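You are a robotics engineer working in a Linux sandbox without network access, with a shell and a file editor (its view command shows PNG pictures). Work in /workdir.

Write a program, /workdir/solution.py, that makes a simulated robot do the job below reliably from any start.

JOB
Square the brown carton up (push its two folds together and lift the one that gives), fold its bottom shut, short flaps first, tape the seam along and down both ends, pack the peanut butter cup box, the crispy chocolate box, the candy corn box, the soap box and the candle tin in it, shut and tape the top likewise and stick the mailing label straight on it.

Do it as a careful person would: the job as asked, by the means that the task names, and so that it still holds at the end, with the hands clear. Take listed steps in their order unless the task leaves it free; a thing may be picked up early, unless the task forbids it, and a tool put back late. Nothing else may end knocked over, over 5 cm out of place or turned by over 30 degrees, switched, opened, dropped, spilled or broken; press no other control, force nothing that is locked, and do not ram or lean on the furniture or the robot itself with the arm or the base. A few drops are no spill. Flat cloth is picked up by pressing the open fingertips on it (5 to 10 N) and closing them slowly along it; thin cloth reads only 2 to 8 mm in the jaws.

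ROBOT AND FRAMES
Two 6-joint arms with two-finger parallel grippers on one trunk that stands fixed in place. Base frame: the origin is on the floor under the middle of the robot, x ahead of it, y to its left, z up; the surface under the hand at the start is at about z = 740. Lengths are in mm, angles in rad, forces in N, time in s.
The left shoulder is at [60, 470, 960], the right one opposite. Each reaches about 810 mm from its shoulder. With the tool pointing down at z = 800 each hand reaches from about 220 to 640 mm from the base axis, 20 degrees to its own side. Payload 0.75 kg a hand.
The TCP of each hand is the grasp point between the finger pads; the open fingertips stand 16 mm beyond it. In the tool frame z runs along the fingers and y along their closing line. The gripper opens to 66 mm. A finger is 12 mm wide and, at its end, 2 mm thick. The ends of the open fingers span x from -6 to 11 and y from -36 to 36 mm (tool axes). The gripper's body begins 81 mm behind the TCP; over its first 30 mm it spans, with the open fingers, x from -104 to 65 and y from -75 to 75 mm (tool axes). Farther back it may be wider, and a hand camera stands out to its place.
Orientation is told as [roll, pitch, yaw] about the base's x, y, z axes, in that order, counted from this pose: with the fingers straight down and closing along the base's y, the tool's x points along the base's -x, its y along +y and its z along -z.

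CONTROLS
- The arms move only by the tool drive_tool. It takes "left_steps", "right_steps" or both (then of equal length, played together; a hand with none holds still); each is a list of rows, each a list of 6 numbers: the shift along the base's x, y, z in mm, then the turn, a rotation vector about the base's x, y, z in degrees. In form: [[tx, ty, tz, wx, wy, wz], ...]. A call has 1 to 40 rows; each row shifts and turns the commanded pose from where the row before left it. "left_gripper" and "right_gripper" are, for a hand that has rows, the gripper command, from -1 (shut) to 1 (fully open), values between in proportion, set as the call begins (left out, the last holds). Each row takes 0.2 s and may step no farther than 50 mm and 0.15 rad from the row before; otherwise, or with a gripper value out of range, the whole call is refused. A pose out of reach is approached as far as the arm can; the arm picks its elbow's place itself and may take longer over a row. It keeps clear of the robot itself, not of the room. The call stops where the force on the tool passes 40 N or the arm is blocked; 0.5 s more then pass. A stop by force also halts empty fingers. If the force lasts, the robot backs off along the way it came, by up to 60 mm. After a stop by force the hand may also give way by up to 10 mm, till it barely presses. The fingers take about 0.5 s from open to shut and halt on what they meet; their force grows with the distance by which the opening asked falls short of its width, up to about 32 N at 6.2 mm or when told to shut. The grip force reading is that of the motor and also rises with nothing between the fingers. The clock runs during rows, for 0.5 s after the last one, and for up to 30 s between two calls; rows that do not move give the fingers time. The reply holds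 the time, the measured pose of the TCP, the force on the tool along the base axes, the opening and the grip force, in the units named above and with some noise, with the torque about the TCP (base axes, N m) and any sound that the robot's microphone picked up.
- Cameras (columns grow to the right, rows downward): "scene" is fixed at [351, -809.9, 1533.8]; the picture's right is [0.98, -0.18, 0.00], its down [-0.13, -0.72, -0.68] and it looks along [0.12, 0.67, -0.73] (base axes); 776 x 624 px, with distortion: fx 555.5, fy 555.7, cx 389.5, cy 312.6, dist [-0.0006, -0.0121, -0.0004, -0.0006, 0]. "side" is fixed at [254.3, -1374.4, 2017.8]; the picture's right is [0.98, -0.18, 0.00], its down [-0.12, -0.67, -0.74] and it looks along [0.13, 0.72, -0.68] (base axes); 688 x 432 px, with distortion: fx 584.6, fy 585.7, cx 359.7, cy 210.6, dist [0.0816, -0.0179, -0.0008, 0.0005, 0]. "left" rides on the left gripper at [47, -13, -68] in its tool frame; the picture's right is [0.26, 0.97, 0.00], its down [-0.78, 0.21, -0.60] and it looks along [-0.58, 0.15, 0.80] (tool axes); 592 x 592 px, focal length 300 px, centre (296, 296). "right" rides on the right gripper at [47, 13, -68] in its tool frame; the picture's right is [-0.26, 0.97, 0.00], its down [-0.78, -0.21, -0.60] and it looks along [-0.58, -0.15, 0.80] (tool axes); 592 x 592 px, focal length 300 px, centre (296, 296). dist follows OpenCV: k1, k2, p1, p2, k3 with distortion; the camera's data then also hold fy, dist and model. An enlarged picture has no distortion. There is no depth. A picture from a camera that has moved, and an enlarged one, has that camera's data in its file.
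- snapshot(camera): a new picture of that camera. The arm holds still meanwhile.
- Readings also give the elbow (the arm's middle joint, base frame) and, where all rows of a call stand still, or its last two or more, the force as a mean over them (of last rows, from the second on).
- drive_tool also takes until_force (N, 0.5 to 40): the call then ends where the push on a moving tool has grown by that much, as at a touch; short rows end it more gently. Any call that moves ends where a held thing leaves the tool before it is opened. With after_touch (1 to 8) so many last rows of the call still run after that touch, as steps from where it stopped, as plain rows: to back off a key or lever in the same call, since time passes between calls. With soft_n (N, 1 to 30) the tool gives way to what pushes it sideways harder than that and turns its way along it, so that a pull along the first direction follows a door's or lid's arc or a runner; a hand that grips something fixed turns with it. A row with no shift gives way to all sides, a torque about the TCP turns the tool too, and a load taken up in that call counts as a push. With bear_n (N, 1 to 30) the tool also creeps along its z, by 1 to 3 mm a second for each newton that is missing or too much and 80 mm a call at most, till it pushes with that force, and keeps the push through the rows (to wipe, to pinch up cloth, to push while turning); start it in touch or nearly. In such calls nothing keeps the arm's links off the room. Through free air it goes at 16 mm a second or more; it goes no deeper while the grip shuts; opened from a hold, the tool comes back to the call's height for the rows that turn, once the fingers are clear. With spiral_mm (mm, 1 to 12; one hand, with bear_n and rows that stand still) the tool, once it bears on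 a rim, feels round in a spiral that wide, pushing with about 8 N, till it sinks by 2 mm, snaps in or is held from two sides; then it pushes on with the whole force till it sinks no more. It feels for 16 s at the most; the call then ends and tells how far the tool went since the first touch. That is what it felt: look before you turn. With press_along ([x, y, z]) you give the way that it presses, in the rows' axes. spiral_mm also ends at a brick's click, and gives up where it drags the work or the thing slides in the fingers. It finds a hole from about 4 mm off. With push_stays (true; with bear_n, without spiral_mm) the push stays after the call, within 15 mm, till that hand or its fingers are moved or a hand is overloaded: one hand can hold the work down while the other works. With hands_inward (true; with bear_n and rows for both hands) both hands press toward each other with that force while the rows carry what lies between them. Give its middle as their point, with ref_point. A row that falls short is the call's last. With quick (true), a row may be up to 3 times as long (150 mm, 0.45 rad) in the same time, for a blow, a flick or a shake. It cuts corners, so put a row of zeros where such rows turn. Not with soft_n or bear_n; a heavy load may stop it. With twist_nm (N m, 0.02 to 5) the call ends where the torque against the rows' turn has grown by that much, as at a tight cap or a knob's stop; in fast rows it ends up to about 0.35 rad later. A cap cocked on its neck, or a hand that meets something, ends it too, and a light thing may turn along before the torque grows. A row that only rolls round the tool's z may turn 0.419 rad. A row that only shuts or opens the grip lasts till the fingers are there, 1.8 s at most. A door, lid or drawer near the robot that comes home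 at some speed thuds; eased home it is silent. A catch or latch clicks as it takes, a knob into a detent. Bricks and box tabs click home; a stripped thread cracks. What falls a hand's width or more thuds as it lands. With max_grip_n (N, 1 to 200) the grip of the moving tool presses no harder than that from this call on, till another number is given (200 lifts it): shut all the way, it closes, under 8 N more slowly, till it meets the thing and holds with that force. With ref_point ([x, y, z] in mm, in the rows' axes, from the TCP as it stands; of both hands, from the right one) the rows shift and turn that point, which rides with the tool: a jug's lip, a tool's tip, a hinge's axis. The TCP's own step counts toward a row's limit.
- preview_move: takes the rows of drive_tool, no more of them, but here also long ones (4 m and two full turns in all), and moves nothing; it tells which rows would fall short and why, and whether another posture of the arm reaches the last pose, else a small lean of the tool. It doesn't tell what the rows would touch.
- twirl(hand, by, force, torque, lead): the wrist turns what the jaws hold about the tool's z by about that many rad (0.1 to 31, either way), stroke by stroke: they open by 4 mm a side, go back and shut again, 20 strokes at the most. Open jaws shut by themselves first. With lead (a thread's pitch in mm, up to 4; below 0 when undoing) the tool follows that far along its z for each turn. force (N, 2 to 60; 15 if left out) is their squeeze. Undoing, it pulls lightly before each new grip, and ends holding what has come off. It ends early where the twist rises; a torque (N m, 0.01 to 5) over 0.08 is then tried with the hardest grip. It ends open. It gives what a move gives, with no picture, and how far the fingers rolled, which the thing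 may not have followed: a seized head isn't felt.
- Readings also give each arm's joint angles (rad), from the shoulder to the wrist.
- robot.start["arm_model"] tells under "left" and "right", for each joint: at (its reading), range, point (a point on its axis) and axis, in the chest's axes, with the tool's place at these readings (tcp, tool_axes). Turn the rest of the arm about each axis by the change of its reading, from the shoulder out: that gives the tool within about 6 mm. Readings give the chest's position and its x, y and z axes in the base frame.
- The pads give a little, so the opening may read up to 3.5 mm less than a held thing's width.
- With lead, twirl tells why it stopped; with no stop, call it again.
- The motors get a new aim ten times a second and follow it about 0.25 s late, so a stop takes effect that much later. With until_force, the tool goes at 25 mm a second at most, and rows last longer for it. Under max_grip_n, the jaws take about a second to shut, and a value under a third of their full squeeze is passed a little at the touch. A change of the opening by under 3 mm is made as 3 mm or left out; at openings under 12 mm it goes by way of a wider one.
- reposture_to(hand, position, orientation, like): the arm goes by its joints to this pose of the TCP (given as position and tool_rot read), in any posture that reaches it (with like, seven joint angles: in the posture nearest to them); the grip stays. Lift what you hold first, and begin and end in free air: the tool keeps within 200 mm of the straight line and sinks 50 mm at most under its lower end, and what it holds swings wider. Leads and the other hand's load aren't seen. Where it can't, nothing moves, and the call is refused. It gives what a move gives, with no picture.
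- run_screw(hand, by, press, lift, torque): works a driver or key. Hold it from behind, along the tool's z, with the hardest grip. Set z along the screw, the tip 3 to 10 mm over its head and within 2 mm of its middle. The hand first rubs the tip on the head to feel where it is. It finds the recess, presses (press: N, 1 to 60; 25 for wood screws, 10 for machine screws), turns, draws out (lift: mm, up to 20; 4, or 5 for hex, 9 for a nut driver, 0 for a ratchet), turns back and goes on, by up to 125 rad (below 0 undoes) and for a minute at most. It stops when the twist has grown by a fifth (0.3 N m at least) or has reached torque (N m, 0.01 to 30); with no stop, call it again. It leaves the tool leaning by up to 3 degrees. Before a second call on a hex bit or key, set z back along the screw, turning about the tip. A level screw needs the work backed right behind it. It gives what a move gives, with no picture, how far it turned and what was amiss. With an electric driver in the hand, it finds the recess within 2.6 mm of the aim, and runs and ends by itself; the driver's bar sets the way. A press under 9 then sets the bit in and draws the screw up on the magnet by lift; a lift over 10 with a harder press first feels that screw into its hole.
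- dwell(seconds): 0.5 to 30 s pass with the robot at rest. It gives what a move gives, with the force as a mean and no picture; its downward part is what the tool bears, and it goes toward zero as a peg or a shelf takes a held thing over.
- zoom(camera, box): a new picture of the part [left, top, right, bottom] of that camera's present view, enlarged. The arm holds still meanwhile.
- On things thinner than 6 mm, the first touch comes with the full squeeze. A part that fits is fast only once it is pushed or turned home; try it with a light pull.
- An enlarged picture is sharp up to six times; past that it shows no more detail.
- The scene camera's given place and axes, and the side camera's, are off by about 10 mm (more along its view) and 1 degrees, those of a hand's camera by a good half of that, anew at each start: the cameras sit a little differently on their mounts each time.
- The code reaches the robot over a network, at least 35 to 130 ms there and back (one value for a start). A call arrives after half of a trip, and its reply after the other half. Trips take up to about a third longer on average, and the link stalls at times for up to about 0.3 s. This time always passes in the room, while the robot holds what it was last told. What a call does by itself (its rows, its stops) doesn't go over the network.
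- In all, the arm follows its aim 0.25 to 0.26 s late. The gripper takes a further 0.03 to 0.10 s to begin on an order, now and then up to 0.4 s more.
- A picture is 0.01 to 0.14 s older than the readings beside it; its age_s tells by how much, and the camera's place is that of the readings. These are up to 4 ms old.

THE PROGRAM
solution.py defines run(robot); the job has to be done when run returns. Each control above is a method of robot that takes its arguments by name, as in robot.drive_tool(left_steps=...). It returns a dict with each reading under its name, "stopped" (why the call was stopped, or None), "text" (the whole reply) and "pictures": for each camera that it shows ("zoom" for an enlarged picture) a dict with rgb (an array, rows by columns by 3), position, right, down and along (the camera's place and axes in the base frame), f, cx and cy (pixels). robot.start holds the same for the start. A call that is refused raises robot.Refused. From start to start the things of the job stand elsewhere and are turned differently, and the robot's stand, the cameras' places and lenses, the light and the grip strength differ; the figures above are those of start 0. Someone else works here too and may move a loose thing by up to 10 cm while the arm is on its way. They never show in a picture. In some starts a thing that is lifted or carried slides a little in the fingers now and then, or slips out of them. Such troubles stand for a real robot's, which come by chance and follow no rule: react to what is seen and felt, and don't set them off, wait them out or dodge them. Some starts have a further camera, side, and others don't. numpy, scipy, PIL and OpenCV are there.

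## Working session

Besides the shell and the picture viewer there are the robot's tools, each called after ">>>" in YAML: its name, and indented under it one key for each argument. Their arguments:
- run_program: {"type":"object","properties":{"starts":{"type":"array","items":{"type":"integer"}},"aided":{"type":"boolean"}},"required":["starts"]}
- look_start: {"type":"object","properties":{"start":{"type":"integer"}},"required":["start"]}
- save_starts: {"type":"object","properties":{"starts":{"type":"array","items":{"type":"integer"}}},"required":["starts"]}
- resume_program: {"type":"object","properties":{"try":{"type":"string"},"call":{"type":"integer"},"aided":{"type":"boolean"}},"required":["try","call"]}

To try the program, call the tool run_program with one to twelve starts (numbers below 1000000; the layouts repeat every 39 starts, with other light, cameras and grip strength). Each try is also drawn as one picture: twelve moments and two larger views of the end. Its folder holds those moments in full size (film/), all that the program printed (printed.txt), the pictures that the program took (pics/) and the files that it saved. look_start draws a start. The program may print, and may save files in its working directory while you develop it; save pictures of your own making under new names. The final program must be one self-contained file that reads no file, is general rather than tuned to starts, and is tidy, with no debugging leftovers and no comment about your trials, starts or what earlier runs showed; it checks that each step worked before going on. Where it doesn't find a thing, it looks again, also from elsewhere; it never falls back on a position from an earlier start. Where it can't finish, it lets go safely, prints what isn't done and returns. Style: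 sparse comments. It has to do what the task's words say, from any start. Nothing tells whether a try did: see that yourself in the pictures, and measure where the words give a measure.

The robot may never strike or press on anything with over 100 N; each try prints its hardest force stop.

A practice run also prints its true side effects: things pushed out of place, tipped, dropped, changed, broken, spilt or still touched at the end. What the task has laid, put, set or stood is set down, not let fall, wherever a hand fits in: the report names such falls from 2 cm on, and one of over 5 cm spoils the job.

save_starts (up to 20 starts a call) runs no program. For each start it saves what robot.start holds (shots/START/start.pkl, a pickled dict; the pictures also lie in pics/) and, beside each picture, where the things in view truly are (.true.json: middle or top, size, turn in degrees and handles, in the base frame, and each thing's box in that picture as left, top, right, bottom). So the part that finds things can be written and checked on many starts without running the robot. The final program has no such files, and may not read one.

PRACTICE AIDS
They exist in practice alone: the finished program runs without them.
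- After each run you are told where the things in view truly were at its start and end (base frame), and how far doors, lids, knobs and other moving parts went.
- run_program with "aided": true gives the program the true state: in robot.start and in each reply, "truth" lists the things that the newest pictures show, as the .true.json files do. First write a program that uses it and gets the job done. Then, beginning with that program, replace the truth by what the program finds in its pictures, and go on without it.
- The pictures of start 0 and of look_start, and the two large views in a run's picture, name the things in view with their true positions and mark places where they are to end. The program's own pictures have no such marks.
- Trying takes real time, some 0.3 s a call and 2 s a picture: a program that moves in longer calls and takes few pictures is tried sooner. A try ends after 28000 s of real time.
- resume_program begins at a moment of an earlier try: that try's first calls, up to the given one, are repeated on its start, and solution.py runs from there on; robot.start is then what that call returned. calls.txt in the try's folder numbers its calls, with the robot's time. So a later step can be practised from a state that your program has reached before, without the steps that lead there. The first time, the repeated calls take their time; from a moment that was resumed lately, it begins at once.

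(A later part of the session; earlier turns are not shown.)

>>> run_program:
  starts: [201,195,146,205,130,134,155,202,232,236]

```text
start 201: the program ran to its end; ended at 1368 s after 754 calls; force stops 0; side effects: none; picture: runs/138_start201/film.png
truly, at the start (base frame, mm): brown carton middle [483.0, 37.0, 742.0], turned -93.0 degrees; peanut butter cup box middle [678.0, 377.0, 760.0], turned -36.0 degrees; brown carton inside top [439.0, 40.0, 829.0], turned -93.0 degrees; crispy chocolate box middle [624.0, 302.0, 759.0], turned -34.0 degrees; candy corn box middle [568.0, 456.0, 761.0], turned -39.0 degrees; soap box middle [518.0, 377.0, 761.0], turned -36.0 degrees; candle tin middle [465.0, 463.0, 764.0], turned -126.0 degrees; mailing label middle [503.0, -470.0, 821.0], turned -98.0 degrees; brown carton front bottom flap middle [389.0, 42.0, 742.0], turned to -0.0 degrees (shut 90.0, open 0.0); brown carton back bottom flap middle [380.0, -127.0, 752.0], turned to 0.0 degrees (shut 90.0, open 0.0); brown carton left bottom flap middle [395.0, 77.0, 749.0], turned to 0.0 degrees (shut 90.0, open 0.0); brown carton right bottom flap middle [381.0, -162.0, 745.0], turned to 0.2 degrees (shut 90.0, open 0.0); brown carton back wall middle [473.0, -133.0, 752.0], turned to 178.0 degrees (shut 90.0, open 0.0); brown carton left wall middle [485.0, 72.0, 749.0], turned to 2.0 degrees (shut 90.0, open 0.0); brown carton right wall middle [471.0, -168.0, 745.0], turned to 2.0 degrees (shut 90.0, open 0.0); brown carton left top flap middle [575.0, 67.0, 749.0], turned to 0.0 degrees (shut 90.0, open 0.0)
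truly, at the end (base frame, mm): brown carton middle [497.0, 9.0, 792.0], turned -37.0 degrees; peanut butter cup box middle [403.0, -73.0, 761.0], turned 145.0 degrees; brown carton inside top [445.0, -60.0, 748.0], turned -37.0 degrees; crispy chocolate box middle [437.0, -6.0, 760.0], turned -37.0 degrees; candy corn box middle [437.0, -6.0, 788.0], turned -36.0 degrees; soap box middle [380.0, -51.0, 791.0], turned -37.0 degrees; candle tin middle [433.0, -92.0, 791.0], turned -161.0 degrees; mailing label middle [426.0, -95.0, 845.0], turned 53.0 degrees; brown carton left top flap middle [386.0, -14.0, 839.0], turned to 89.9 degrees (shut 90.0, open 0.0); brown carton back top flap middle [424.0, -99.0, 843.0], turned to 90.2 degrees (shut 90.0, open 0.0); brown carton front top flap middle [471.0, -26.0, 843.0], turned to 90.2 degrees (shut 90.0, open 0.0); brown carton back wall middle [398.0, -134.0, 792.0], turned to 92.2 degrees (shut 90.0, open 0.0); brown carton left wall middle [350.0, 11.0, 792.0], turned to 87.8 degrees (shut 90.0, open 0.0); brown carton right top flap middle [510.0, -111.0, 835.0], turned to 95.0 degrees (shut 90.0, open 0.0); brown carton right wall middle [545.0, -136.0, 792.0], turned to 87.8 degrees (shut 90.0, open 0.0); brown carton left bottom flap middle [386.0, -14.0, 745.0], turned to 89.7 degrees (shut 90.0, open 0.0)
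truly, parts that move: brown carton front bottom flap turns from 90 (shut) to 0 (open) degrees: -0 at the start, -0 to 90.5 on the way, 90 at the end; brown carton back bottom flap turns from 90 (shut) to 0 (open) degrees: 0 at the start, -0.1 to 90.5 on the way, 90 at the end; brown carton left bottom flap turns from 90 (shut) to 0 (open) degrees: 0 at the start, -0.3 to 155.3 on the way, 89.7 at the end; brown carton right bottom flap turns from 90 (shut) to 0 (open) degrees: 0.2 at the start, 0.1 to 156.3 on the way, 90.9 at the end; brown carton back wall turns from 90 (shut) to 0 (open) degrees: 178 at the start, 45 to 178 on the way, 92.2 at the end; brown carton left wall turns from 90 (shut) to 0 (open) degrees: 2 at the start, 2 to 135 on the way, 87.8 at the end; brown carton right wall turns from 90 (shut) to 0 (open) degrees: 2 at the start, 2 to 135 on the way, 87.8 at the end; brown carton left top flap turns from 90 (shut) to 0 (open) degrees: 0 at the start, -0.2 to 104 on the way, 89.9 at the end
Trying to tape the bottom: stopped in row 16 (right hand): the held thing left the tool; the commanded pose is now the measured one
Trying to pack the peanut butter cup box: let go on purpose
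Trying to pack the crispy chocolate box: let go on purpose
Trying to pack the candy corn box: let go on purpose
The label is 0.3 degrees off straight.

start 195: the program ran to its end; ended at 1364 s after 787 calls; force stops 0; side effects: none; picture: runs/138_start195/film.png
truly, at the start (base frame, mm): brown carton middle [468.0, 21.0, 742.0], turned -106.0 degrees; peanut butter cup box middle [618.0, 353.0, 760.0], turned -10.0 degrees; brown carton inside top [425.0, 34.0, 828.0], turned -106.0 degrees; crispy chocolate box middle [603.0, 262.0, 759.0], turned -8.0 degrees; candy corn box middle [485.0, 376.0, 761.0], turned -13.0 degrees; soap box middle [474.0, 284.0, 761.0], turned -10.0 degrees; candle tin middle [389.0, 337.0, 764.0], turned -100.0 degrees; mailing label middle [465.0, -544.0, 821.0], turned -96.0 degrees; brown carton back bottom flap middle [330.0, -115.0, 752.0], turned to 0.0 degrees (shut 90.0, open 0.0); brown carton front bottom flap middle [378.0, 48.0, 742.0], turned to 0.0 degrees (shut 90.0, open 0.0); brown carton left bottom flap middle [391.0, 80.0, 749.0], turned to 0.0 degrees (shut 90.0, open 0.0); brown carton back wall middle [420.0, -142.0, 752.0], turned to 178.0 degrees (shut 90.0, open 0.0); brown carton right bottom flap middle [324.0, -150.0, 745.0], turned to -0.0 degrees (shut 90.0, open 0.0); brown carton left wall middle [477.0, 55.0, 749.0], turned to 2.0 degrees (shut 90.0, open 0.0); brown carton back top flap middle [510.0, -168.0, 752.0], turned to 0.0 degrees (shut 90.0, open 0.0); brown carton front top flap middle [558.0, -5.0, 742.0], turned to 0.0 degrees (shut 90.0, open 0.0)
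truly, at the end (base frame, mm): brown carton middle [436.0, 56.0, 792.0], turned -30.0 degrees; peanut butter cup box middle [344.0, -32.0, 761.0], turned 150.0 degrees; brown carton inside top [392.0, -19.0, 748.0], turned -30.0 degrees; crispy chocolate box middle [380.0, 28.0, 760.0], turned -32.0 degrees; candy corn box middle [377.0, 32.0, 788.0], turned -31.0 degrees; soap box middle [316.0, -15.0, 790.0], turned -32.0 degrees; candle tin middle [376.0, -49.0, 793.0], turned -109.0 degrees; mailing label middle [376.0, -56.0, 845.0], turned 60.0 degrees; brown carton left top flap middle [325.0, 20.0, 839.0], turned to 89.9 degrees (shut 90.0, open 0.0); brown carton back top flap middle [372.0, -58.0, 843.0], turned to 90.2 degrees (shut 90.0, open 0.0); brown carton front top flap middle [414.0, 19.0, 843.0], turned to 90.2 degrees (shut 90.0, open 0.0); brown carton back wall middle [351.0, -95.0, 792.0], turned to 90.8 degrees (shut 90.0, open 0.0); brown carton right top flap middle [461.0, -59.0, 836.0], turned to 93.7 degrees (shut 90.0, open 0.0); brown carton left wall middle [288.0, 41.0, 792.0], turned to 89.2 degrees (shut 90.0, open 0.0); brown carton right wall middle [499.0, -81.0, 792.0], turned to 89.2 degrees (shut 90.0, open 0.0); brown carton left bottom flap middle [325.0, 20.0, 745.0], turned to 89.7 degrees (shut 90.0, open 0.0)
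truly, parts that move: brown carton back bottom flap turns from 90 (shut) to 0 (open) degrees: 0 at the start, 0 to 90.4 on the way, 90 at the end; brown carton front bottom flap turns from 90 (shut) to 0 (open) degrees: 0 at the start, 0 to 90.4 on the way, 90 at the end; brown carton left bottom flap turns from 90 (shut) to 0 (open) degrees: 0 at the start, -0.1 to 156 on the way, 89.7 at the end; brown carton back wall turns from 90 (shut) to 0 (open) degrees: 178 at the start, 45 to 178 on the way, 90.8 at the end; brown carton right bottom flap turns from 90 (shut) to 0 (open) degrees: -0 at the start, -0 to 152.3 on the way, 89.7 at the end; brown carton left wall turns from 90 (shut) to 0 (open) degrees: 2 at the start, 2 to 135 on the way, 89.2 at the end; brown carton back top flap turns from 90 (shut) to 0 (open) degrees: 0 at the start, -2.8 to 90.4 on the way, 90.2 at the end; brown carton front top flap turns from 90 (shut) to 0 (open) degrees: 0 at the start, -0.2 to 90.3 on the way, 90.2 at the end
Trying to pack the peanut butter cup box: let go on purpose
Trying to pack the crispy chocolate box: let go on purpose
Trying to pack the candy corn box: let go on purpose
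The label is 0.1 degrees off straight.

start 146: the program ran to its end; ended at 944 s after 566 calls; force stops 6, the hardest at 52 N; side effects: parcel crispy was dropped, not set down; crispy chocolate box was let fall 21 cm into its place; picture: runs/138_start146/film.png
truly, at the start (base frame, mm): brown carton middle [439.0, 75.0, 742.0], turned -90.0 degrees; peanut butter cup box middle [608.0, 418.0, 760.0], turned 15.0 degrees; brown carton inside top [394.0, 75.0, 828.0], turned -90.0 degrees; crispy chocolate box middle [632.0, 328.0, 759.0], turned 17.0 degrees; candy corn box middle [477.0, 382.0, 761.0], turned 12.0 degrees; soap box middle [507.0, 293.0, 761.0], turned 15.0 degrees; candle tin middle [407.0, 305.0, 764.0], turned -75.0 degrees; mailing label middle [464.0, -469.0, 821.0], turned -90.0 degrees; brown carton back bottom flap middle [345.0, -95.0, 752.0], turned to 0.0 degrees (shut 90.0, open 0.0); brown carton right bottom flap middle [349.0, -130.0, 745.0], turned to -0.0 degrees (shut 90.0, open 0.0); brown carton back wall middle [439.0, -95.0, 752.0], turned to 178.0 degrees (shut 90.0, open 0.0); brown carton front bottom flap middle [345.0, 75.0, 742.0], turned to 0.0 degrees (shut 90.0, open 0.0); brown carton right wall middle [439.0, -130.0, 745.0], turned to 2.0 degrees (shut 90.0, open 0.0); brown carton left bottom flap middle [349.0, 110.0, 749.0], turned to 0.0 degrees (shut 90.0, open 0.0); treat board middle [528.0, 349.0, 743.0], turned -75.0 degrees; brown carton left wall middle [439.0, 110.0, 749.0], turned to 2.0 degrees (shut 90.0, open 0.0)
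truly, at the end (base frame, mm): brown carton middle [399.0, -19.0, 792.0], turned -66.0 degrees; peanut butter cup box middle [277.0, -36.0, 761.0], turned -67.0 degrees; brown carton inside top [320.0, -55.0, 748.0], turned -66.0 degrees; crispy chocolate box middle [435.0, 85.0, 753.0], turned -82.0 degrees; candy corn box middle [477.0, 382.0, 761.0], turned 12.0 degrees; soap box middle [507.0, 293.0, 761.0], turned 15.0 degrees; candle tin middle [327.0, 352.0, 758.0], turned -122.0 degrees; mailing label middle [464.0, -469.0, 821.0], turned -90.0 degrees; brown carton left top flap middle [269.0, 57.0, 882.0], turned to 1.5 degrees (shut 90.0, open 0.0); brown carton right top flap middle [369.0, -163.0, 882.0], turned to 1.4 degrees (shut 90.0, open 0.0); brown carton back top flap middle [240.0, -86.0, 886.0], turned to 1.4 degrees (shut 90.0, open 0.0); brown carton front top flap middle [400.0, -19.0, 886.0], turned to -0.9 degrees (shut 90.0, open 0.0); brown carton left wall middle [269.0, 58.0, 792.0], turned to 91.6 degrees (shut 90.0, open 0.0); brown carton right wall middle [369.0, -164.0, 792.0], turned to 91.6 degrees (shut 90.0, open 0.0); brown carton back wall middle [239.0, -86.0, 792.0], turned to 88.4 degrees (shut 90.0, open 0.0); brown carton left bottom flap middle [285.0, 19.0, 746.0], turned to 89.9 degrees (shut 90.0, open 0.0)
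truly, parts that move: brown carton back bottom flap turns from 90 (shut) to 0 (open) degrees: 0 at the start, 0 to 90.5 on the way, 90 at the end; brown carton right bottom flap turns from 90 (shut) to 0 (open) degrees: -0 at the start, -0.2 to 154.1 on the way, 89.9 at the end; brown carton back wall turns from 90 (shut) to 0 (open) degrees: 178 at the start, 45 to 178 on the way, 88.4 at the end; brown carton front bottom flap turns from 90 (shut) to 0 (open) degrees: 0 at the start, 0 to 90.5 on the way, 90.2 at the end; brown carton right wall turns from 90 (shut) to 0 (open) degrees: 2 at the start, 2 to 135 on the way, 91.6 at the end; brown carton left bottom flap turns from 90 (shut) to 0 (open) degrees: 0 at the start, -0.6 to 156.1 on the way, 89.9 at the end; brown carton left wall turns from 90 (shut) to 0 (open) degrees: 2 at the start, 2 to 135 on the way, 91.6 at the end; brown carton right top flap turns from 90 (shut) to 0 (open) degrees: -0 at the start, -0 to 2.3 on the way, 1.4 at the end
Trying to pack the peanut butter cup box: let go on purpose
Trying to pack the crispy chocolate box: let go on purpose
Trying to pack the crispy chocolate box: stopped in row 3 (left hand): the force on the tool passed its limit at 50 N (the readings are from after the stop); the commanded pose is now the measured one
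Trying to pack the crispy chocolate box: stopped in row 3 (left hand): the force on the tool passed its limit at 52 N (the readings are from after the stop); the commanded pose is now the measured one
Trying to pack the crispy chocolate box: stopped in row 3 (left hand): the force on the tool passed its limit at 51 N (the readings are from after the stop); the commanded pose is now the measured one
Trying to pack the crispy chocolate box: stopped in row 3 (left hand): the force on the tool passed its limit at 46 N (the readings are from after the stop); the commanded pose is now the measured one
Trying to pack the crispy chocolate box: stopped in row 3 (left hand): the force on the tool passed its limit at 49 N (the readings are from after the stop); the commanded pose is now the measured one
Trying to pack the crispy chocolate box: stopped in row 3 (left hand): the force on the tool passed its limit at 50 N (the readings are from after the stop); the commanded pose is now the measured one

start 205: the program ran to its end; ended at 1361 s after 754 calls; force stops 1, the hardest at 42 N; side effects: parcel soap was dropped, not set down; picture: runs/138_start205/film.png
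truly, at the start (base frame, mm): brown carton middle [401.0, 53.0, 742.0], turned -95.0 degrees; peanut butter cup box middle [482.0, 500.0, 760.0], turned 61.0 degrees; brown carton inside top [357.0, 57.0, 828.0], turned -95.0 degrees; crispy chocolate box middle [564.0, 455.0, 759.0], turned 63.0 degrees; candy corn box middle [417.0, 382.0, 761.0], turned 58.0 degrees; soap box middle [501.0, 341.0, 761.0], turned 61.0 degrees; candle tin middle [423.0, 278.0, 764.0], turned -29.0 degrees; mailing label middle [477.0, -487.0, 821.0], turned -88.0 degrees; brown carton back wall middle [385.0, -116.0, 752.0], turned to 178.0 degrees (shut 90.0, open 0.0); brown carton back bottom flap middle [292.0, -108.0, 752.0], turned to 0.0 degrees (shut 90.0, open 0.0); brown carton front bottom flap middle [308.0, 62.0, 742.0], turned to 0.0 degrees (shut 90.0, open 0.0); brown carton left wall middle [404.0, 88.0, 749.0], turned to 2.0 degrees (shut 90.0, open 0.0); brown carton right bottom flap middle [292.0, -143.0, 745.0], turned to -0.0 degrees (shut 90.0, open 0.0); brown carton left bottom flap middle [315.0, 96.0, 749.0], turned to 0.0 degrees (shut 90.0, open 0.0); brown carton back top flap middle [479.0, -125.0, 752.0], turned to 0.0 degrees (shut 90.0, open 0.0); brown carton front top flap middle [494.0, 44.0, 742.0], turned to 0.0 degrees (shut 90.0, open 0.0)
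truly, at the end (base frame, mm): brown carton middle [436.0, 64.0, 792.0], turned -31.0 degrees; peanut butter cup box middle [351.0, -21.0, 761.0], turned 147.0 degrees; brown carton inside top [391.0, -10.0, 748.0], turned -31.0 degrees; crispy chocolate box middle [376.0, 43.0, 760.0], turned 149.0 degrees; candy corn box middle [379.0, 42.0, 788.0], turned 153.0 degrees; soap box middle [336.0, 39.0, 818.0], turned -23.0 degrees; candle tin middle [381.0, -42.0, 791.0], turned -31.0 degrees; mailing label middle [376.0, -47.0, 845.0], turned 59.0 degrees; brown carton left top flap middle [326.0, 30.0, 839.0], turned to 89.9 degrees (shut 90.0, open 0.0); brown carton back top flap middle [373.0, -50.0, 843.0], turned to 90.2 degrees (shut 90.0, open 0.0); brown carton front top flap middle [414.0, 27.0, 843.0], turned to 90.2 degrees (shut 90.0, open 0.0); brown carton back wall middle [351.0, -87.0, 792.0], turned to 91.7 degrees (shut 90.0, open 0.0); brown carton right top flap middle [460.0, -53.0, 836.0], turned to 93.8 degrees (shut 90.0, open 0.0); brown carton left wall middle [289.0, 51.0, 792.0], turned to 88.3 degrees (shut 90.0, open 0.0); brown carton right wall middle [498.0, -74.0, 792.0], turned to 88.3 degrees (shut 90.0, open 0.0); brown carton left bottom flap middle [326.0, 30.0, 745.0], turned to 89.7 degrees (shut 90.0, open 0.0)
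truly, parts that move: brown carton back wall turns from 90 (shut) to 0 (open) degrees: 178 at the start, 45 to 178 on the way, 91.7 at the end; brown carton back bottom flap turns from 90 (shut) to 0 (open) degrees: 0 at the start, 0 to 90.5 on the way, 90 at the end; brown carton front bottom flap turns from 90 (shut) to 0 (open) degrees: 0 at the start, 0 to 90.5 on the way, 90 at the end; brown carton left wall turns from 90 (shut) to 0 (open) degrees: 2 at the start, 2 to 135 on the way, 88.3 at the end; brown carton right bottom flap turns from 90 (shut) to 0 (open) degrees: -0 at the start, -0.9 to 155.9 on the way, 90 at the end; brown carton left bottom flap turns from 90 (shut) to 0 (open) degrees: 0 at the start, -0.2 to 155.8 on the way, 89.7 at the end; brown carton back top flap turns from 90 (shut) to 0 (open) degrees: 0 at the start, -0.6 to 90.3 on the way, 90.2 at the end; brown carton front top flap turns from 90 (shut) to 0 (open) degrees: 0 at the start, -1.9 to 90.3 on the way, 90.2 at the end
Trying to pack the crispy chocolate box: let go on purpose
Trying to pack the candy corn box: let go on purpose
Trying to pack the candy corn box: stopped in row 3 (left hand): the force on the tool passed its limit at 42 N (the readings are from after the stop); the commanded pose is now the measured one
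Trying to pack the soap box: let go on purpose
The label is 0.3 degrees off straight.

start 130: the program ran to its end; ended at 1311 s after 702 calls; force stops 0; side effects: none; picture: runs/138_start130/film.png
truly, at the start (base frame, mm): brown carton middle [471.0, 28.0, 742.0], turned -100.0 degrees; peanut butter cup box middle [692.0, 447.0, 760.0], turned 12.0 degrees; brown carton inside top [427.0, 36.0, 829.0], turned -100.0 degrees; crispy chocolate box middle [711.0, 356.0, 759.0], turned 14.0 degrees; candy corn box middle [560.0, 419.0, 761.0], turned 9.0 degrees; soap box middle [584.0, 329.0, 761.0], turned 12.0 degrees; candle tin middle [485.0, 347.0, 764.0], turned -78.0 degrees; mailing label middle [476.0, -486.0, 821.0], turned -82.0 degrees; brown carton back bottom flap middle [351.0, -124.0, 752.0], turned to 0.0 degrees (shut 90.0, open 0.0); brown carton back wall middle [443.0, -139.0, 752.0], turned to 178.0 degrees (shut 90.0, open 0.0); brown carton front bottom flap middle [379.0, 44.0, 742.0], turned to 0.0 degrees (shut 90.0, open 0.0); brown carton left bottom flap middle [388.0, 78.0, 749.0], turned to 0.0 degrees (shut 90.0, open 0.0); brown carton left wall middle [477.0, 63.0, 749.0], turned to 2.0 degrees (shut 90.0, open 0.0); brown carton back top flap middle [536.0, -155.0, 752.0], turned to -0.1 degrees (shut 90.0, open 0.0); brown carton front top flap middle [564.0, 13.0, 742.0], turned to 0.0 degrees (shut 90.0, open 0.0); brown carton left top flap middle [566.0, 48.0, 749.0], turned to 0.0 degrees (shut 90.0, open 0.0)
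truly, at the end (base frame, mm): brown carton middle [437.0, 57.0, 792.0], turned -31.0 degrees; peanut butter cup box middle [351.0, -33.0, 761.0], turned 151.0 degrees; brown carton inside top [392.0, -17.0, 748.0], turned -31.0 degrees; crispy chocolate box middle [379.0, 37.0, 760.0], turned 151.0 degrees; candy corn box middle [374.0, 38.0, 788.0], turned -29.0 degrees; soap box middle [327.0, -13.0, 792.0], turned -31.0 degrees; candle tin middle [383.0, -49.0, 791.0], turned -93.0 degrees; mailing label middle [381.0, -56.0, 845.0], turned 59.0 degrees; brown carton back top flap middle [375.0, -58.0, 843.0], turned to 90.2 degrees (shut 90.0, open 0.0); brown carton left top flap middle [328.0, 23.0, 839.0], turned to 89.9 degrees (shut 90.0, open 0.0); brown carton front top flap middle [414.0, 20.0, 843.0], turned to 90.2 degrees (shut 90.0, open 0.0); brown carton back wall middle [352.0, -95.0, 792.0], turned to 92.2 degrees (shut 90.0, open 0.0); brown carton right top flap middle [461.0, -61.0, 835.0], turned to 95.1 degrees (shut 90.0, open 0.0); brown carton left wall middle [290.0, 44.0, 792.0], turned to 87.8 degrees (shut 90.0, open 0.0); brown carton right wall middle [499.0, -82.0, 792.0], turned to 87.8 degrees (shut 90.0, open 0.0); brown carton left bottom flap middle [328.0, 23.0, 745.0], turned to 89.7 degrees (shut 90.0, open 0.0)
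truly, parts that move: brown carton back bottom flap turns from 90 (shut) to 0 (open) degrees: 0 at the start, 0 to 90.5 on the way, 90 at the end; brown carton back wall turns from 90 (shut) to 0 (open) degrees: 178 at the start, 45 to 178 on the way, 92.2 at the end; brown carton front bottom flap turns from 90 (shut) to 0 (open) degrees: 0 at the start, 0 to 90.5 on the way, 90 at the end; brown carton left bottom flap turns from 90 (shut) to 0 (open) degrees: 0 at the start, -0.3 to 155.3 on the way, 89.7 at the end; brown carton left wall turns from 90 (shut) to 0 (open) degrees: 2 at the start, 2 to 135 on the way, 87.8 at the end; brown carton back top flap turns from 90 (shut) to 0 (open) degrees: -0.1 at the start, -1.8 to 90.3 on the way, 90.2 at the end; brown carton front top flap turns from 90 (shut) to 0 (open) degrees: 0 at the start, -0.3 to 90.3 on the way, 90.2 at the end; brown carton left top flap turns from 90 (shut) to 0 (open) degrees: 0 at the start, -0.5 to 102.8 on the way, 89.9 at the end
Trying to pack the peanut butter cup box: let go on purpose
Trying to pack the crispy chocolate box: let go on purpose
Trying to pack the candy corn box: let go on purpose
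The label is 0.1 degrees off straight.

start 134: the program ran to its end; ended at 1021 s after 586 calls; force stops 0; side effects: parcel corn was dropped, not set down; candy corn box was let fall 18 cm into its place; picture: runs/138_start134/film.png
truly, at the start (base frame, mm): brown carton middle [389.0, 75.0, 742.0], turned -90.0 degrees; peanut butter cup box middle [673.0, 384.0, 760.0], turned -30.0 degrees; brown carton inside top [344.0, 75.0, 828.0], turned -90.0 degrees; crispy chocolate box middle [626.0, 304.0, 759.0], turned -28.0 degrees; candy corn box middle [556.0, 452.0, 761.0], turned -33.0 degrees; soap box middle [513.0, 369.0, 761.0], turned -30.0 degrees; candle tin middle [452.0, 449.0, 764.0], turned -120.0 degrees; mailing label middle [414.0, -469.0, 821.0], turned -90.0 degrees; brown carton back wall middle [389.0, -95.0, 752.0], turned to 178.0 degrees (shut 90.0, open 0.0); brown carton back bottom flap middle [295.0, -95.0, 752.0], turned to 0.0 degrees (shut 90.0, open 0.0); brown carton front bottom flap middle [295.0, 75.0, 742.0], turned to 0.0 degrees (shut 90.0, open 0.0); brown carton left wall middle [389.0, 110.0, 749.0], turned to 2.0 degrees (shut 90.0, open 0.0); brown carton left bottom flap middle [299.0, 110.0, 749.0], turned to 0.0 degrees (shut 90.0, open 0.0); brown carton right wall middle [389.0, -130.0, 745.0], turned to 2.0 degrees (shut 90.0, open 0.0); brown carton right bottom flap middle [299.0, -130.0, 745.0], turned to -0.0 degrees (shut 90.0, open 0.0); brown carton back top flap middle [483.0, -95.0, 752.0], turned to 0.0 degrees (shut 90.0, open 0.0)
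truly, at the end (base frame, mm): brown carton middle [417.0, 0.0, 792.0], turned -87.0 degrees; peanut butter cup box middle [289.0, 24.0, 761.0], turned -84.0 degrees; brown carton inside top [330.0, -5.0, 748.0], turned -87.0 degrees; crispy chocolate box middle [362.0, 30.0, 760.0], turned -86.0 degrees; candy corn box middle [446.0, 106.0, 765.0], turned -47.0 degrees; soap box middle [513.0, 369.0, 761.0], turned -30.0 degrees; candle tin middle [452.0, 449.0, 764.0], turned -120.0 degrees; mailing label middle [414.0, -469.0, 821.0], turned -90.0 degrees; brown carton left top flap middle [324.0, 113.0, 882.0], turned to 1.4 degrees (shut 90.0, open 0.0); brown carton right top flap middle [337.0, -129.0, 882.0], turned to 1.5 degrees (shut 90.0, open 0.0); brown carton back top flap middle [245.0, -16.0, 886.0], turned to 1.4 degrees (shut 90.0, open 0.0); brown carton front top flap middle [416.0, 0.0, 886.0], turned to 1.5 degrees (shut 90.0, open 0.0); brown carton left wall middle [324.0, 114.0, 792.0], turned to 87.9 degrees (shut 90.0, open 0.0); brown carton right wall middle [337.0, -130.0, 792.0], turned to 87.9 degrees (shut 90.0, open 0.0); brown carton back wall middle [244.0, -16.0, 792.0], turned to 92.1 degrees (shut 90.0, open 0.0); brown carton right bottom flap middle [333.0, -87.0, 747.0], turned to 91.4 degrees (shut 90.0, open 0.0)
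truly, parts that move: brown carton back wall turns from 90 (shut) to 0 (open) degrees: 178 at the start, 45 to 178 on the way, 92.1 at the end; brown carton back bottom flap turns from 90 (shut) to 0 (open) degrees: 0 at the start, 0 to 90.5 on the way, 90.1 at the end; brown carton front bottom flap turns from 90 (shut) to 0 (open) degrees: 0 at the start, 0 to 90.5 on the way, 90.2 at the end; brown carton left wall turns from 90 (shut) to 0 (open) degrees: 2 at the start, 2 to 135 on the way, 87.9 at the end; brown carton left bottom flap turns from 90 (shut) to 0 (open) degrees: 0 at the start, -0.6 to 155 on the way, 89.9 at the end; brown carton right wall turns from 90 (shut) to 0 (open) degrees: 2 at the start, 2 to 135 on the way, 87.9 at the end; brown carton right bottom flap turns from 90 (shut) to 0 (open) degrees: -0 at the start, -0.3 to 156.7 on the way, 91.4 at the end; brown carton back top flap turns from 90 (shut) to 0 (open) degrees: 0 at the start, -1.3 to 2.7 on the way, 1.4 at the end
Trying to pack the crispy chocolate box: let go on purpose
Trying to pack the candy corn box: let go on purpose
Trying to pack the candy corn box: the candy corn box is not to be seen
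Trying to pack the candy corn box: the candy corn box is not to be seen
Trying to pack the candy corn box: the candy corn box is not to be seen
Trying to pack the candy corn box: the candy corn box is not to be seen
Trying to pack the candy corn box: the candy corn box is not to be seen
Trying to pack the candy corn box: the candy corn box is not to be seen

start 155: the program ran to its end; ended at 1478 s after 852 calls; force stops 0; side effects: none; picture: runs/138_start155/film.png
truly, at the start (base frame, mm): brown carton middle [391.0, 34.0, 742.0], turned -75.0 degrees; peanut butter cup box middle [645.0, 377.0, 760.0], turned -16.0 degrees; brown carton inside top [348.0, 22.0, 829.0], turned -75.0 degrees; crispy chocolate box middle [619.0, 288.0, 759.0], turned -14.0 degrees; candy corn box middle [515.0, 414.0, 761.0], turned -19.0 degrees; soap box middle [494.0, 323.0, 761.0], turned -16.0 degrees; candle tin middle [415.0, 385.0, 764.0], turned -106.0 degrees; mailing label middle [471.0, -473.0, 821.0], turned -84.0 degrees; brown carton front bottom flap middle [301.0, 9.0, 742.0], turned to 0.0 degrees (shut 90.0, open 0.0); brown carton left bottom flap middle [295.0, 44.0, 749.0], turned to 0.0 degrees (shut 90.0, open 0.0); brown carton back bottom flap middle [346.0, -155.0, 752.0], turned to 0.0 degrees (shut 90.0, open 0.0); brown carton left wall middle [382.0, 68.0, 749.0], turned to 2.0 degrees (shut 90.0, open 0.0); brown carton back wall middle [436.0, -130.0, 752.0], turned to 178.0 degrees (shut 90.0, open 0.0); brown carton front top flap middle [481.0, 59.0, 742.0], turned to 0.0 degrees (shut 90.0, open 0.0); brown carton left top flap middle [468.0, 92.0, 749.0], turned to 0.0 degrees (shut 90.0, open 0.0); brown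 carton back top flap middle [527.0, -105.0, 752.0], turned to 0.0 degrees (shut 90.0, open 0.0)
truly, at the end (base frame, mm): brown carton middle [434.0, 59.0, 792.0], turned -31.0 degrees; peanut butter cup box middle [343.0, -34.0, 761.0], turned 151.0 degrees; crispy chocolate box middle [373.0, 30.0, 760.0], turned -31.0 degrees; candy corn box middle [373.0, 38.0, 788.0], turned -30.0 degrees; soap box middle [313.0, -7.0, 790.0], turned -30.0 degrees; candle tin middle [372.0, -42.0, 793.0], turned -127.0 degrees; mailing label middle [373.0, -53.0, 845.0], turned 59.0 degrees; brown carton left top flap middle [324.0, 25.0, 839.0], turned to 89.9 degrees (shut 90.0, open 0.0); brown carton back top flap middle [369.0, -54.0, 843.0], turned to 90.2 degrees (shut 90.0, open 0.0); brown carton front top flap middle [412.0, 22.0, 843.0], turned to 90.1 degrees (shut 90.0, open 0.0); brown carton back wall middle [347.0, -91.0, 792.0], turned to 91.1 degrees (shut 90.0, open 0.0); brown carton right top flap middle [458.0, -58.0, 836.0], turned to 94.0 degrees (shut 90.0, open 0.0); brown carton left wall middle [286.0, 47.0, 792.0], turned to 88.9 degrees (shut 90.0, open 0.0); brown carton right wall middle [495.0, -79.0, 792.0], turned to 88.9 degrees (shut 90.0, open 0.0); brown carton left bottom flap middle [324.0, 25.0, 745.0], turned to 89.7 degrees (shut 90.0, open 0.0); brown carton back bottom flap middle [369.0, -54.0, 742.0], turned to 90.0 degrees (shut 90.0, open 0.0)
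truly, parts that move: brown carton front bottom flap turns from 90 (shut) to 0 (open) degrees: 0 at the start, 0 to 90.6 on the way, 90 at the end; brown carton left bottom flap turns from 90 (shut) to 0 (open) degrees: 0 at the start, -0.8 to 156.6 on the way, 89.7 at the end; brown carton back bottom flap turns from 90 (shut) to 0 (open) degrees: 0 at the start, -1.3 to 90.5 on the way, 90 at the end; brown carton left wall turns from 90 (shut) to 0 (open) degrees: 2 at the start, 2 to 135 on the way, 88.9 at the end; brown carton back wall turns from 90 (shut) to 0 (open) degrees: 178 at the start, 45 to 178 on the way, 91.1 at the end; brown carton front top flap turns from 90 (shut) to 0 (open) degrees: 0 at the start, -0.2 to 90.3 on the way, 90.1 at the end; brown carton left top flap turns from 90 (shut) to 0 (open) degrees: 0 at the start, -0.9 to 102.1 on the way, 89.9 at the end; brown carton back top flap turns from 90 (shut) to 0 (open) degrees: 0 at the start, -0.1 to 90.3 on the way, 90.2 at the end
Trying to tape the bottom: stopped in row 14 (right hand): the held thing left the tool; the commanded pose is now the measured one
Trying to pack the peanut butter cup box: let go on purpose
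Trying to pack the peanut butter cup box: stopped in row 5 (left hand): the held thing left the tool; the commanded pose is now the measured one
Trying to pack the crispy chocolate box: stopped in row 5 (left hand): the held thing left the tool; the commanded pose is now the measured one
Trying to pack the crispy chocolate box: stopped in row 5 (left hand): the held thing left the tool; the commanded pose is now the measured one
Trying to pack the crispy chocolate box: let go on purpose
Trying to pack the candy corn box: let go on purpose
The label is 0.7 degrees off straight.

start 202: the program ran to its end; ended at 1366 s after 726 calls; force stops 0; side effects: parcel soap was dropped, not set down; soap box was let fall 18 cm into its place; picture: runs/138_start202/film.png
truly, at the start (base frame, mm): brown carton middle [409.0, 48.0, 742.0], turned -81.0 degrees; peanut butter cup box middle [497.0, 298.0, 760.0], turned -79.0 degrees; brown carton inside top [365.0, 41.0, 828.0], turned -81.0 degrees; crispy chocolate box middle [406.0, 281.0, 759.0], turned -77.0 degrees; candy corn box middle [472.0, 431.0, 761.0], turned -82.0 degrees; soap box middle [381.0, 408.0, 761.0], turned -79.0 degrees; candle tin middle [401.0, 507.0, 764.0], turned -169.0 degrees; mailing label middle [451.0, -493.0, 821.0], turned -86.0 degrees; brown carton front bottom flap middle [316.0, 34.0, 742.0], turned to 0.0 degrees (shut 90.0, open 0.0); brown carton left bottom flap middle [315.0, 69.0, 749.0], turned to 0.0 degrees (shut 90.0, open 0.0); brown carton left wall middle [404.0, 83.0, 749.0], turned to 2.0 degrees (shut 90.0, open 0.0); brown carton back bottom flap middle [343.0, -134.0, 752.0], turned to 0.0 degrees (shut 90.0, open 0.0); brown carton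 back wall middle [435.0, -120.0, 752.0], turned to 178.0 degrees (shut 90.0, open 0.0); treat board middle [435.0, 383.0, 743.0], turned -169.0 degrees; brown carton front top flap middle [502.0, 63.0, 742.0], turned to 0.0 degrees (shut 90.0, open 0.0); brown carton left top flap middle [493.0, 97.0, 749.0], turned to 0.0 degrees (shut 90.0, open 0.0)
truly, at the end (base frame, mm): brown carton middle [437.0, 56.0, 792.0], turned -31.0 degrees; peanut butter cup box middle [339.0, -40.0, 761.0], turned -30.0 degrees; brown carton inside top [393.0, -19.0, 748.0], turned -31.0 degrees; crispy chocolate box middle [374.0, 31.0, 760.0], turned -28.0 degrees; candy corn box middle [374.0, 36.0, 788.0], turned -28.0 degrees; soap box middle [330.0, -37.0, 790.0], turned -19.0 degrees; candle tin middle [430.0, -14.0, 772.0], turned 59.0 degrees; mailing label middle [378.0, -55.0, 845.0], turned 59.0 degrees; brown carton left top flap middle [326.0, 21.0, 839.0], turned to 89.9 degrees (shut 90.0, open 0.0); brown carton back top flap middle [371.0, -57.0, 843.0], turned to 90.2 degrees (shut 90.0, open 0.0); brown carton front top flap middle [415.0, 19.0, 843.0], turned to 90.1 degrees (shut 90.0, open 0.0); brown carton back wall middle [349.0, -94.0, 792.0], turned to 90.4 degrees (shut 90.0, open 0.0); brown carton right top flap middle [461.0, -60.0, 835.0], turned to 95.4 degrees (shut 90.0, open 0.0); brown carton left wall middle [289.0, 43.0, 792.0], turned to 89.6 degrees (shut 90.0, open 0.0); brown carton right wall middle [498.0, -81.0, 792.0], turned to 89.6 degrees (shut 90.0, open 0.0); brown carton left bottom flap middle [326.0, 21.0, 745.0], turned to 89.7 degrees (shut 90.0, open 0.0)
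truly, parts that move: brown carton front bottom flap turns from 90 (shut) to 0 (open) degrees: 0 at the start, 0 to 90.5 on the way, 90 at the end; brown carton left bottom flap turns from 90 (shut) to 0 (open) degrees: 0 at the start, -0.7 to 156 on the way, 89.7 at the end; brown carton left wall turns from 90 (shut) to 0 (open) degrees: 2 at the start, 2 to 135 on the way, 89.6 at the end; brown carton back bottom flap turns from 90 (shut) to 0 (open) degrees: 0 at the start, 0 to 90.5 on the way, 90 at the end; brown carton back wall turns from 90 (shut) to 0 (open) degrees: 178 at the start, 45 to 178 on the way, 90.4 at the end; brown carton front top flap turns from 90 (shut) to 0 (open) degrees: 0 at the start, -0.3 to 90.3 on the way, 90.1 at the end; brown carton left top flap turns from 90 (shut) to 0 (open) degrees: 0 at the start, -0.4 to 104.2 on the way, 89.9 at the end; brown carton back top flap turns from 90 (shut) to 0 (open) degrees: 0 at the start, -1.3 to 90.4 on the way, 90.2 at the end
Trying to pack the crispy chocolate box: let go on purpose
Trying to pack the candy corn box: let go on purpose
Trying to pack the soap box: let go on purpose
The label is 1.0 degrees off straight.

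start 232: the program ran to its end; ended at 1499 s after 878 calls; force stops 5, the hardest at 45 N; side effects: none; picture: runs/138_start232/film.png
truly, at the start (base frame, mm): brown carton middle [389.0, 125.0, 742.0], turned -90.0 degrees; peanut butter cup box middle [607.0, 482.0, 760.0], turned -5.0 degrees; brown carton inside top [344.0, 125.0, 828.0], turned -90.0 degrees; crispy chocolate box middle [600.0, 390.0, 759.0], turned -3.0 degrees; candy corn box middle [473.0, 493.0, 761.0], turned -8.0 degrees; soap box middle [470.0, 400.0, 761.0], turned -5.0 degrees; candle tin middle [380.0, 446.0, 764.0], turned -95.0 degrees; mailing label middle [414.0, -419.0, 821.0], turned -90.0 degrees; brown carton back wall middle [389.0, -45.0, 752.0], turned to 178.0 degrees (shut 90.0, open 0.0); brown carton back bottom flap middle [295.0, -45.0, 752.0], turned to 0.0 degrees (shut 90.0, open 0.0); brown carton right bottom flap middle [299.0, -80.0, 745.0], turned to -0.0 degrees (shut 90.0, open 0.0); brown carton back top flap middle [483.0, -45.0, 752.0], turned to 0.0 degrees (shut 90.0, open 0.0); brown carton front bottom flap middle [295.0, 125.0, 742.0], turned to 0.0 degrees (shut 90.0, open 0.0); brown carton right top flap middle [479.0, -80.0, 745.0], turned to -0.0 degrees (shut 90.0, open 0.0); brown carton left wall middle [389.0, 160.0, 749.0], turned to 2.0 degrees (shut 90.0, open 0.0); brown carton left bottom flap middle [299.0, 160.0, 749.0], turned to 0.0 degrees (shut 90.0, open 0.0)
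truly, at the end (base frame, mm): brown carton middle [429.0, 59.0, 792.0], turned -29.0 degrees; peanut butter cup box middle [359.0, -2.0, 761.0], turned -31.0 degrees; brown carton inside top [387.0, -17.0, 748.0], turned -29.0 degrees; crispy chocolate box middle [389.0, 44.0, 759.0], turned -30.0 degrees; candy corn box middle [387.0, 43.0, 788.0], turned -30.0 degrees; soap box middle [306.0, 3.0, 790.0], turned -35.0 degrees; candle tin middle [355.0, -74.0, 770.0], turned -33.0 degrees; mailing label middle [370.0, -52.0, 845.0], turned 61.0 degrees; brown carton back top flap middle [364.0, -54.0, 843.0], turned to 90.2 degrees (shut 90.0, open 0.0); brown carton left top flap middle [317.0, 21.0, 839.0], turned to 89.9 degrees (shut 90.0, open 0.0); brown carton front top flap middle [408.0, 22.0, 843.0], turned to 90.2 degrees (shut 90.0, open 0.0); brown carton back wall middle [343.0, -92.0, 792.0], turned to 89.4 degrees (shut 90.0, open 0.0); brown carton right top flap middle [455.0, -54.0, 837.0], turned to 92.4 degrees (shut 90.0, open 0.0); brown carton left wall middle [279.0, 43.0, 792.0], turned to 90.6 degrees (shut 90.0, open 0.0); black tape gun middle [411.0, -279.0, 775.0], turned 0.0 degrees; brown carton right wall middle [492.0, -75.0, 792.0], turned to 90.6 degrees (shut 90.0, open 0.0)
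truly, parts that move: brown carton back wall turns from 90 (shut) to 0 (open) degrees: 178 at the start, 45 to 178 on the way, 89.4 at the end; brown carton back bottom flap turns from 90 (shut) to 0 (open) degrees: 0 at the start, 0 to 90.5 on the way, 90 at the end; brown carton right bottom flap turns from 90 (shut) to 0 (open) degrees: -0 at the start, -0 to 155.7 on the way, 89.8 at the end; brown carton back top flap turns from 90 (shut) to 0 (open) degrees: 0 at the start, -0.9 to 90.3 on the way, 90.2 at the end; brown carton front bottom flap turns from 90 (shut) to 0 (open) degrees: 0 at the start, 0 to 90.5 on the way, 90 at the end; brown carton right top flap turns from 90 (shut) to 0 (open) degrees: -0 at the start, -0.4 to 152.3 on the way, 92.4 at the end; brown carton left wall turns from 90 (shut) to 0 (open) degrees: 2 at the start, 2 to 135 on the way, 90.6 at the end; brown carton left bottom flap turns from 90 (shut) to 0 (open) degrees: 0 at the start, -0.3 to 155 on the way, 89.7 at the end
Trying to tape the bottom: stopped in row 12 (right hand): the held thing left the tool; the commanded pose is now the measured one
Trying to tape the bottom: stopped in row 11 (right hand): the force on the tool passed its limit at 45 N (the readings are from after the stop); the commanded pose is now the measured one
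Trying to tape the bottom: stopped in row 11 (right hand): the force on the tool passed its limit at 42 N (the readings are from after the stop); the commanded pose is now the measured one
Trying to tape the bottom: stopped in row 11 (right hand): the force on the tool passed its limit at 44 N (the readings are from after the stop); the commanded pose is now the measured one
Trying to tape the bottom: stopped in row 11 (right hand): the force on the tool passed its limit at 42 N (the readings are from after the stop); the commanded pose is now the measured one
Trying to tape the bottom: stopped in row 11 (right hand): the force on the tool passed its limit at 41 N (the readings are from after the stop); the commanded pose is now the measured one
Trying to pack the crispy chocolate box: let go on purpose
Trying to pack the soap box: let go on purpose
Trying to pack the candle tin: let go on purpose
The label is 0.3 degrees off straight.

start 236: the program ran to its end; ended at 1003 s after 671 calls; force stops 6, the hardest at 40 N; side effects: parcel soap was dropped, not set down; crispy chocolate box was let fall 3 cm into its place; picture: runs/138_start236/film.png
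truly, at the start (base frame, mm): brown carton middle [442.0, 1.0, 742.0], turned -102.0 degrees; peanut butter cup box middle [337.0, 436.0, 760.0], turned 96.0 degrees; brown carton inside top [399.0, 10.0, 828.0], turned -102.0 degrees; crispy chocolate box middle [430.0, 445.0, 759.0], turned 98.0 degrees; candy corn box middle [350.0, 302.0, 761.0], turned 93.0 degrees; soap box middle [442.0, 316.0, 761.0], turned 96.0 degrees; candle tin middle [413.0, 219.0, 764.0], turned 6.0 degrees; mailing label middle [490.0, -537.0, 821.0], turned -79.0 degrees; brown carton back bottom flap middle [314.0, -145.0, 752.0], turned to 0.0 degrees (shut 90.0, open 0.0); brown carton front bottom flap middle [351.0, 21.0, 742.0], turned to 0.0 degrees (shut 90.0, open 0.0); brown carton back wall middle [406.0, -165.0, 752.0], turned to 178.0 degrees (shut 90.0, open 0.0); brown carton left bottom flap middle [362.0, 54.0, 749.0], turned to 0.0 degrees (shut 90.0, open 0.0); brown carton right bottom flap middle [311.0, -181.0, 745.0], turned to -0.0 degrees (shut 90.0, open 0.0); brown carton left wall middle [450.0, 35.0, 749.0], turned to 2.0 degrees (shut 90.0, open 0.0); brown carton right wall middle [399.0, -200.0, 745.0], turned to 2.0 degrees (shut 90.0, open 0.0); brown carton back top flap middle [498.0, -185.0, 752.0], turned to 0.0 degrees (shut 90.0, open 0.0)
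truly, at the end (base frame, mm): brown carton middle [385.0, -51.0, 792.0], turned -90.0 degrees; peanut butter cup box middle [253.0, -25.0, 761.0], turned 94.0 degrees; brown carton inside top [298.0, -52.0, 748.0], turned -90.0 degrees; crispy chocolate box middle [331.0, -14.0, 760.0], turned 87.0 degrees; candy corn box middle [333.0, -11.0, 788.0], turned 91.0 degrees; soap box middle [382.0, 181.0, 761.0], turned -87.0 degrees; candle tin middle [551.0, 207.0, 758.0], turned -34.0 degrees; mailing label middle [490.0, -537.0, 821.0], turned -79.0 degrees; brown carton left top flap middle [297.0, 66.0, 882.0], turned to 1.4 degrees (shut 90.0, open 0.0); brown carton right top flap middle [299.0, -176.0, 882.0], turned to 1.4 degrees (shut 90.0, open 0.0); brown carton back top flap middle [212.0, -59.0, 886.0], turned to 1.3 degrees (shut 90.0, open 0.0); brown carton front top flap middle [386.0, -51.0, 886.0], turned to -1.3 degrees (shut 90.0, open 0.0); brown carton left wall middle [297.0, 67.0, 792.0], turned to 87.9 degrees (shut 90.0, open 0.0); brown carton right wall middle [299.0, -177.0, 792.0], turned to 87.9 degrees (shut 90.0, open 0.0); brown carton back wall middle [211.0, -59.0, 792.0], turned to 92.1 degrees (shut 90.0, open 0.0); brown carton left bottom flap middle [299.0, 24.0, 745.0], turned to 89.7 degrees (shut 90.0, open 0.0)
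truly, parts that move: brown carton back bottom flap turns from 90 (shut) to 0 (open) degrees: 0 at the start, 0 to 90.4 on the way, 90.1 at the end; brown carton front bottom flap turns from 90 (shut) to 0 (open) degrees: 0 at the start, 0 to 90.4 on the way, 90 at the end; brown carton back wall turns from 90 (shut) to 0 (open) degrees: 178 at the start, 45 to 178 on the way, 92.1 at the end; brown carton left bottom flap turns from 90 (shut) to 0 (open) degrees: 0 at the start, -1 to 155.9 on the way, 89.7 at the end; brown carton right bottom flap turns from 90 (shut) to 0 (open) degrees: -0 at the start, -0.3 to 155 on the way, 90.3 at the end; brown carton left wall turns from 90 (shut) to 0 (open) degrees: 2 at the start, 2 to 135 on the way, 87.9 at the end; brown carton right wall turns from 90 (shut) to 0 (open) degrees: 2 at the start, 2 to 135 on the way, 87.9 at the end; brown carton back top flap turns from 90 (shut) to 0 (open) degrees: 0 at the start, 0 to 2.6 on the way, 1.3 at the end
Trying to pack the crispy chocolate box: let go on purpose
Trying to pack the soap box: let go on purpose
Trying to pack the soap box: stopped in row 4 (left hand): the force on the tool passed its limit at 40 N (the readings are from after the stop); the commanded pose is now the measured one
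Trying to pack the soap box: stopped in row 4 (left hand): the force on the tool passed its limit at 40 N (the readings are from after the stop); the commanded pose is now the measured one
Trying to pack the soap box: stopped in row 4 (left hand): the force on the tool passed its limit at 40 N (the readings are from after the stop); the commanded pose is now the measured one
Trying to pack the soap box: stopped in row 4 (left hand): the force on the tool passed its limit at 40 N (the readings are from after the stop); the commanded pose is now the measured one
Trying to pack the soap box: stopped in row 4 (left hand): the force on the tool passed its limit at 40 N (the readings are from after the stop); the commanded pose is now the measured one
Trying to pack the soap box: stopped in row 4 (left hand): the force on the tool passed its limit at 40 N (the readings are from after the stop); the commanded pose is now the measured one
```

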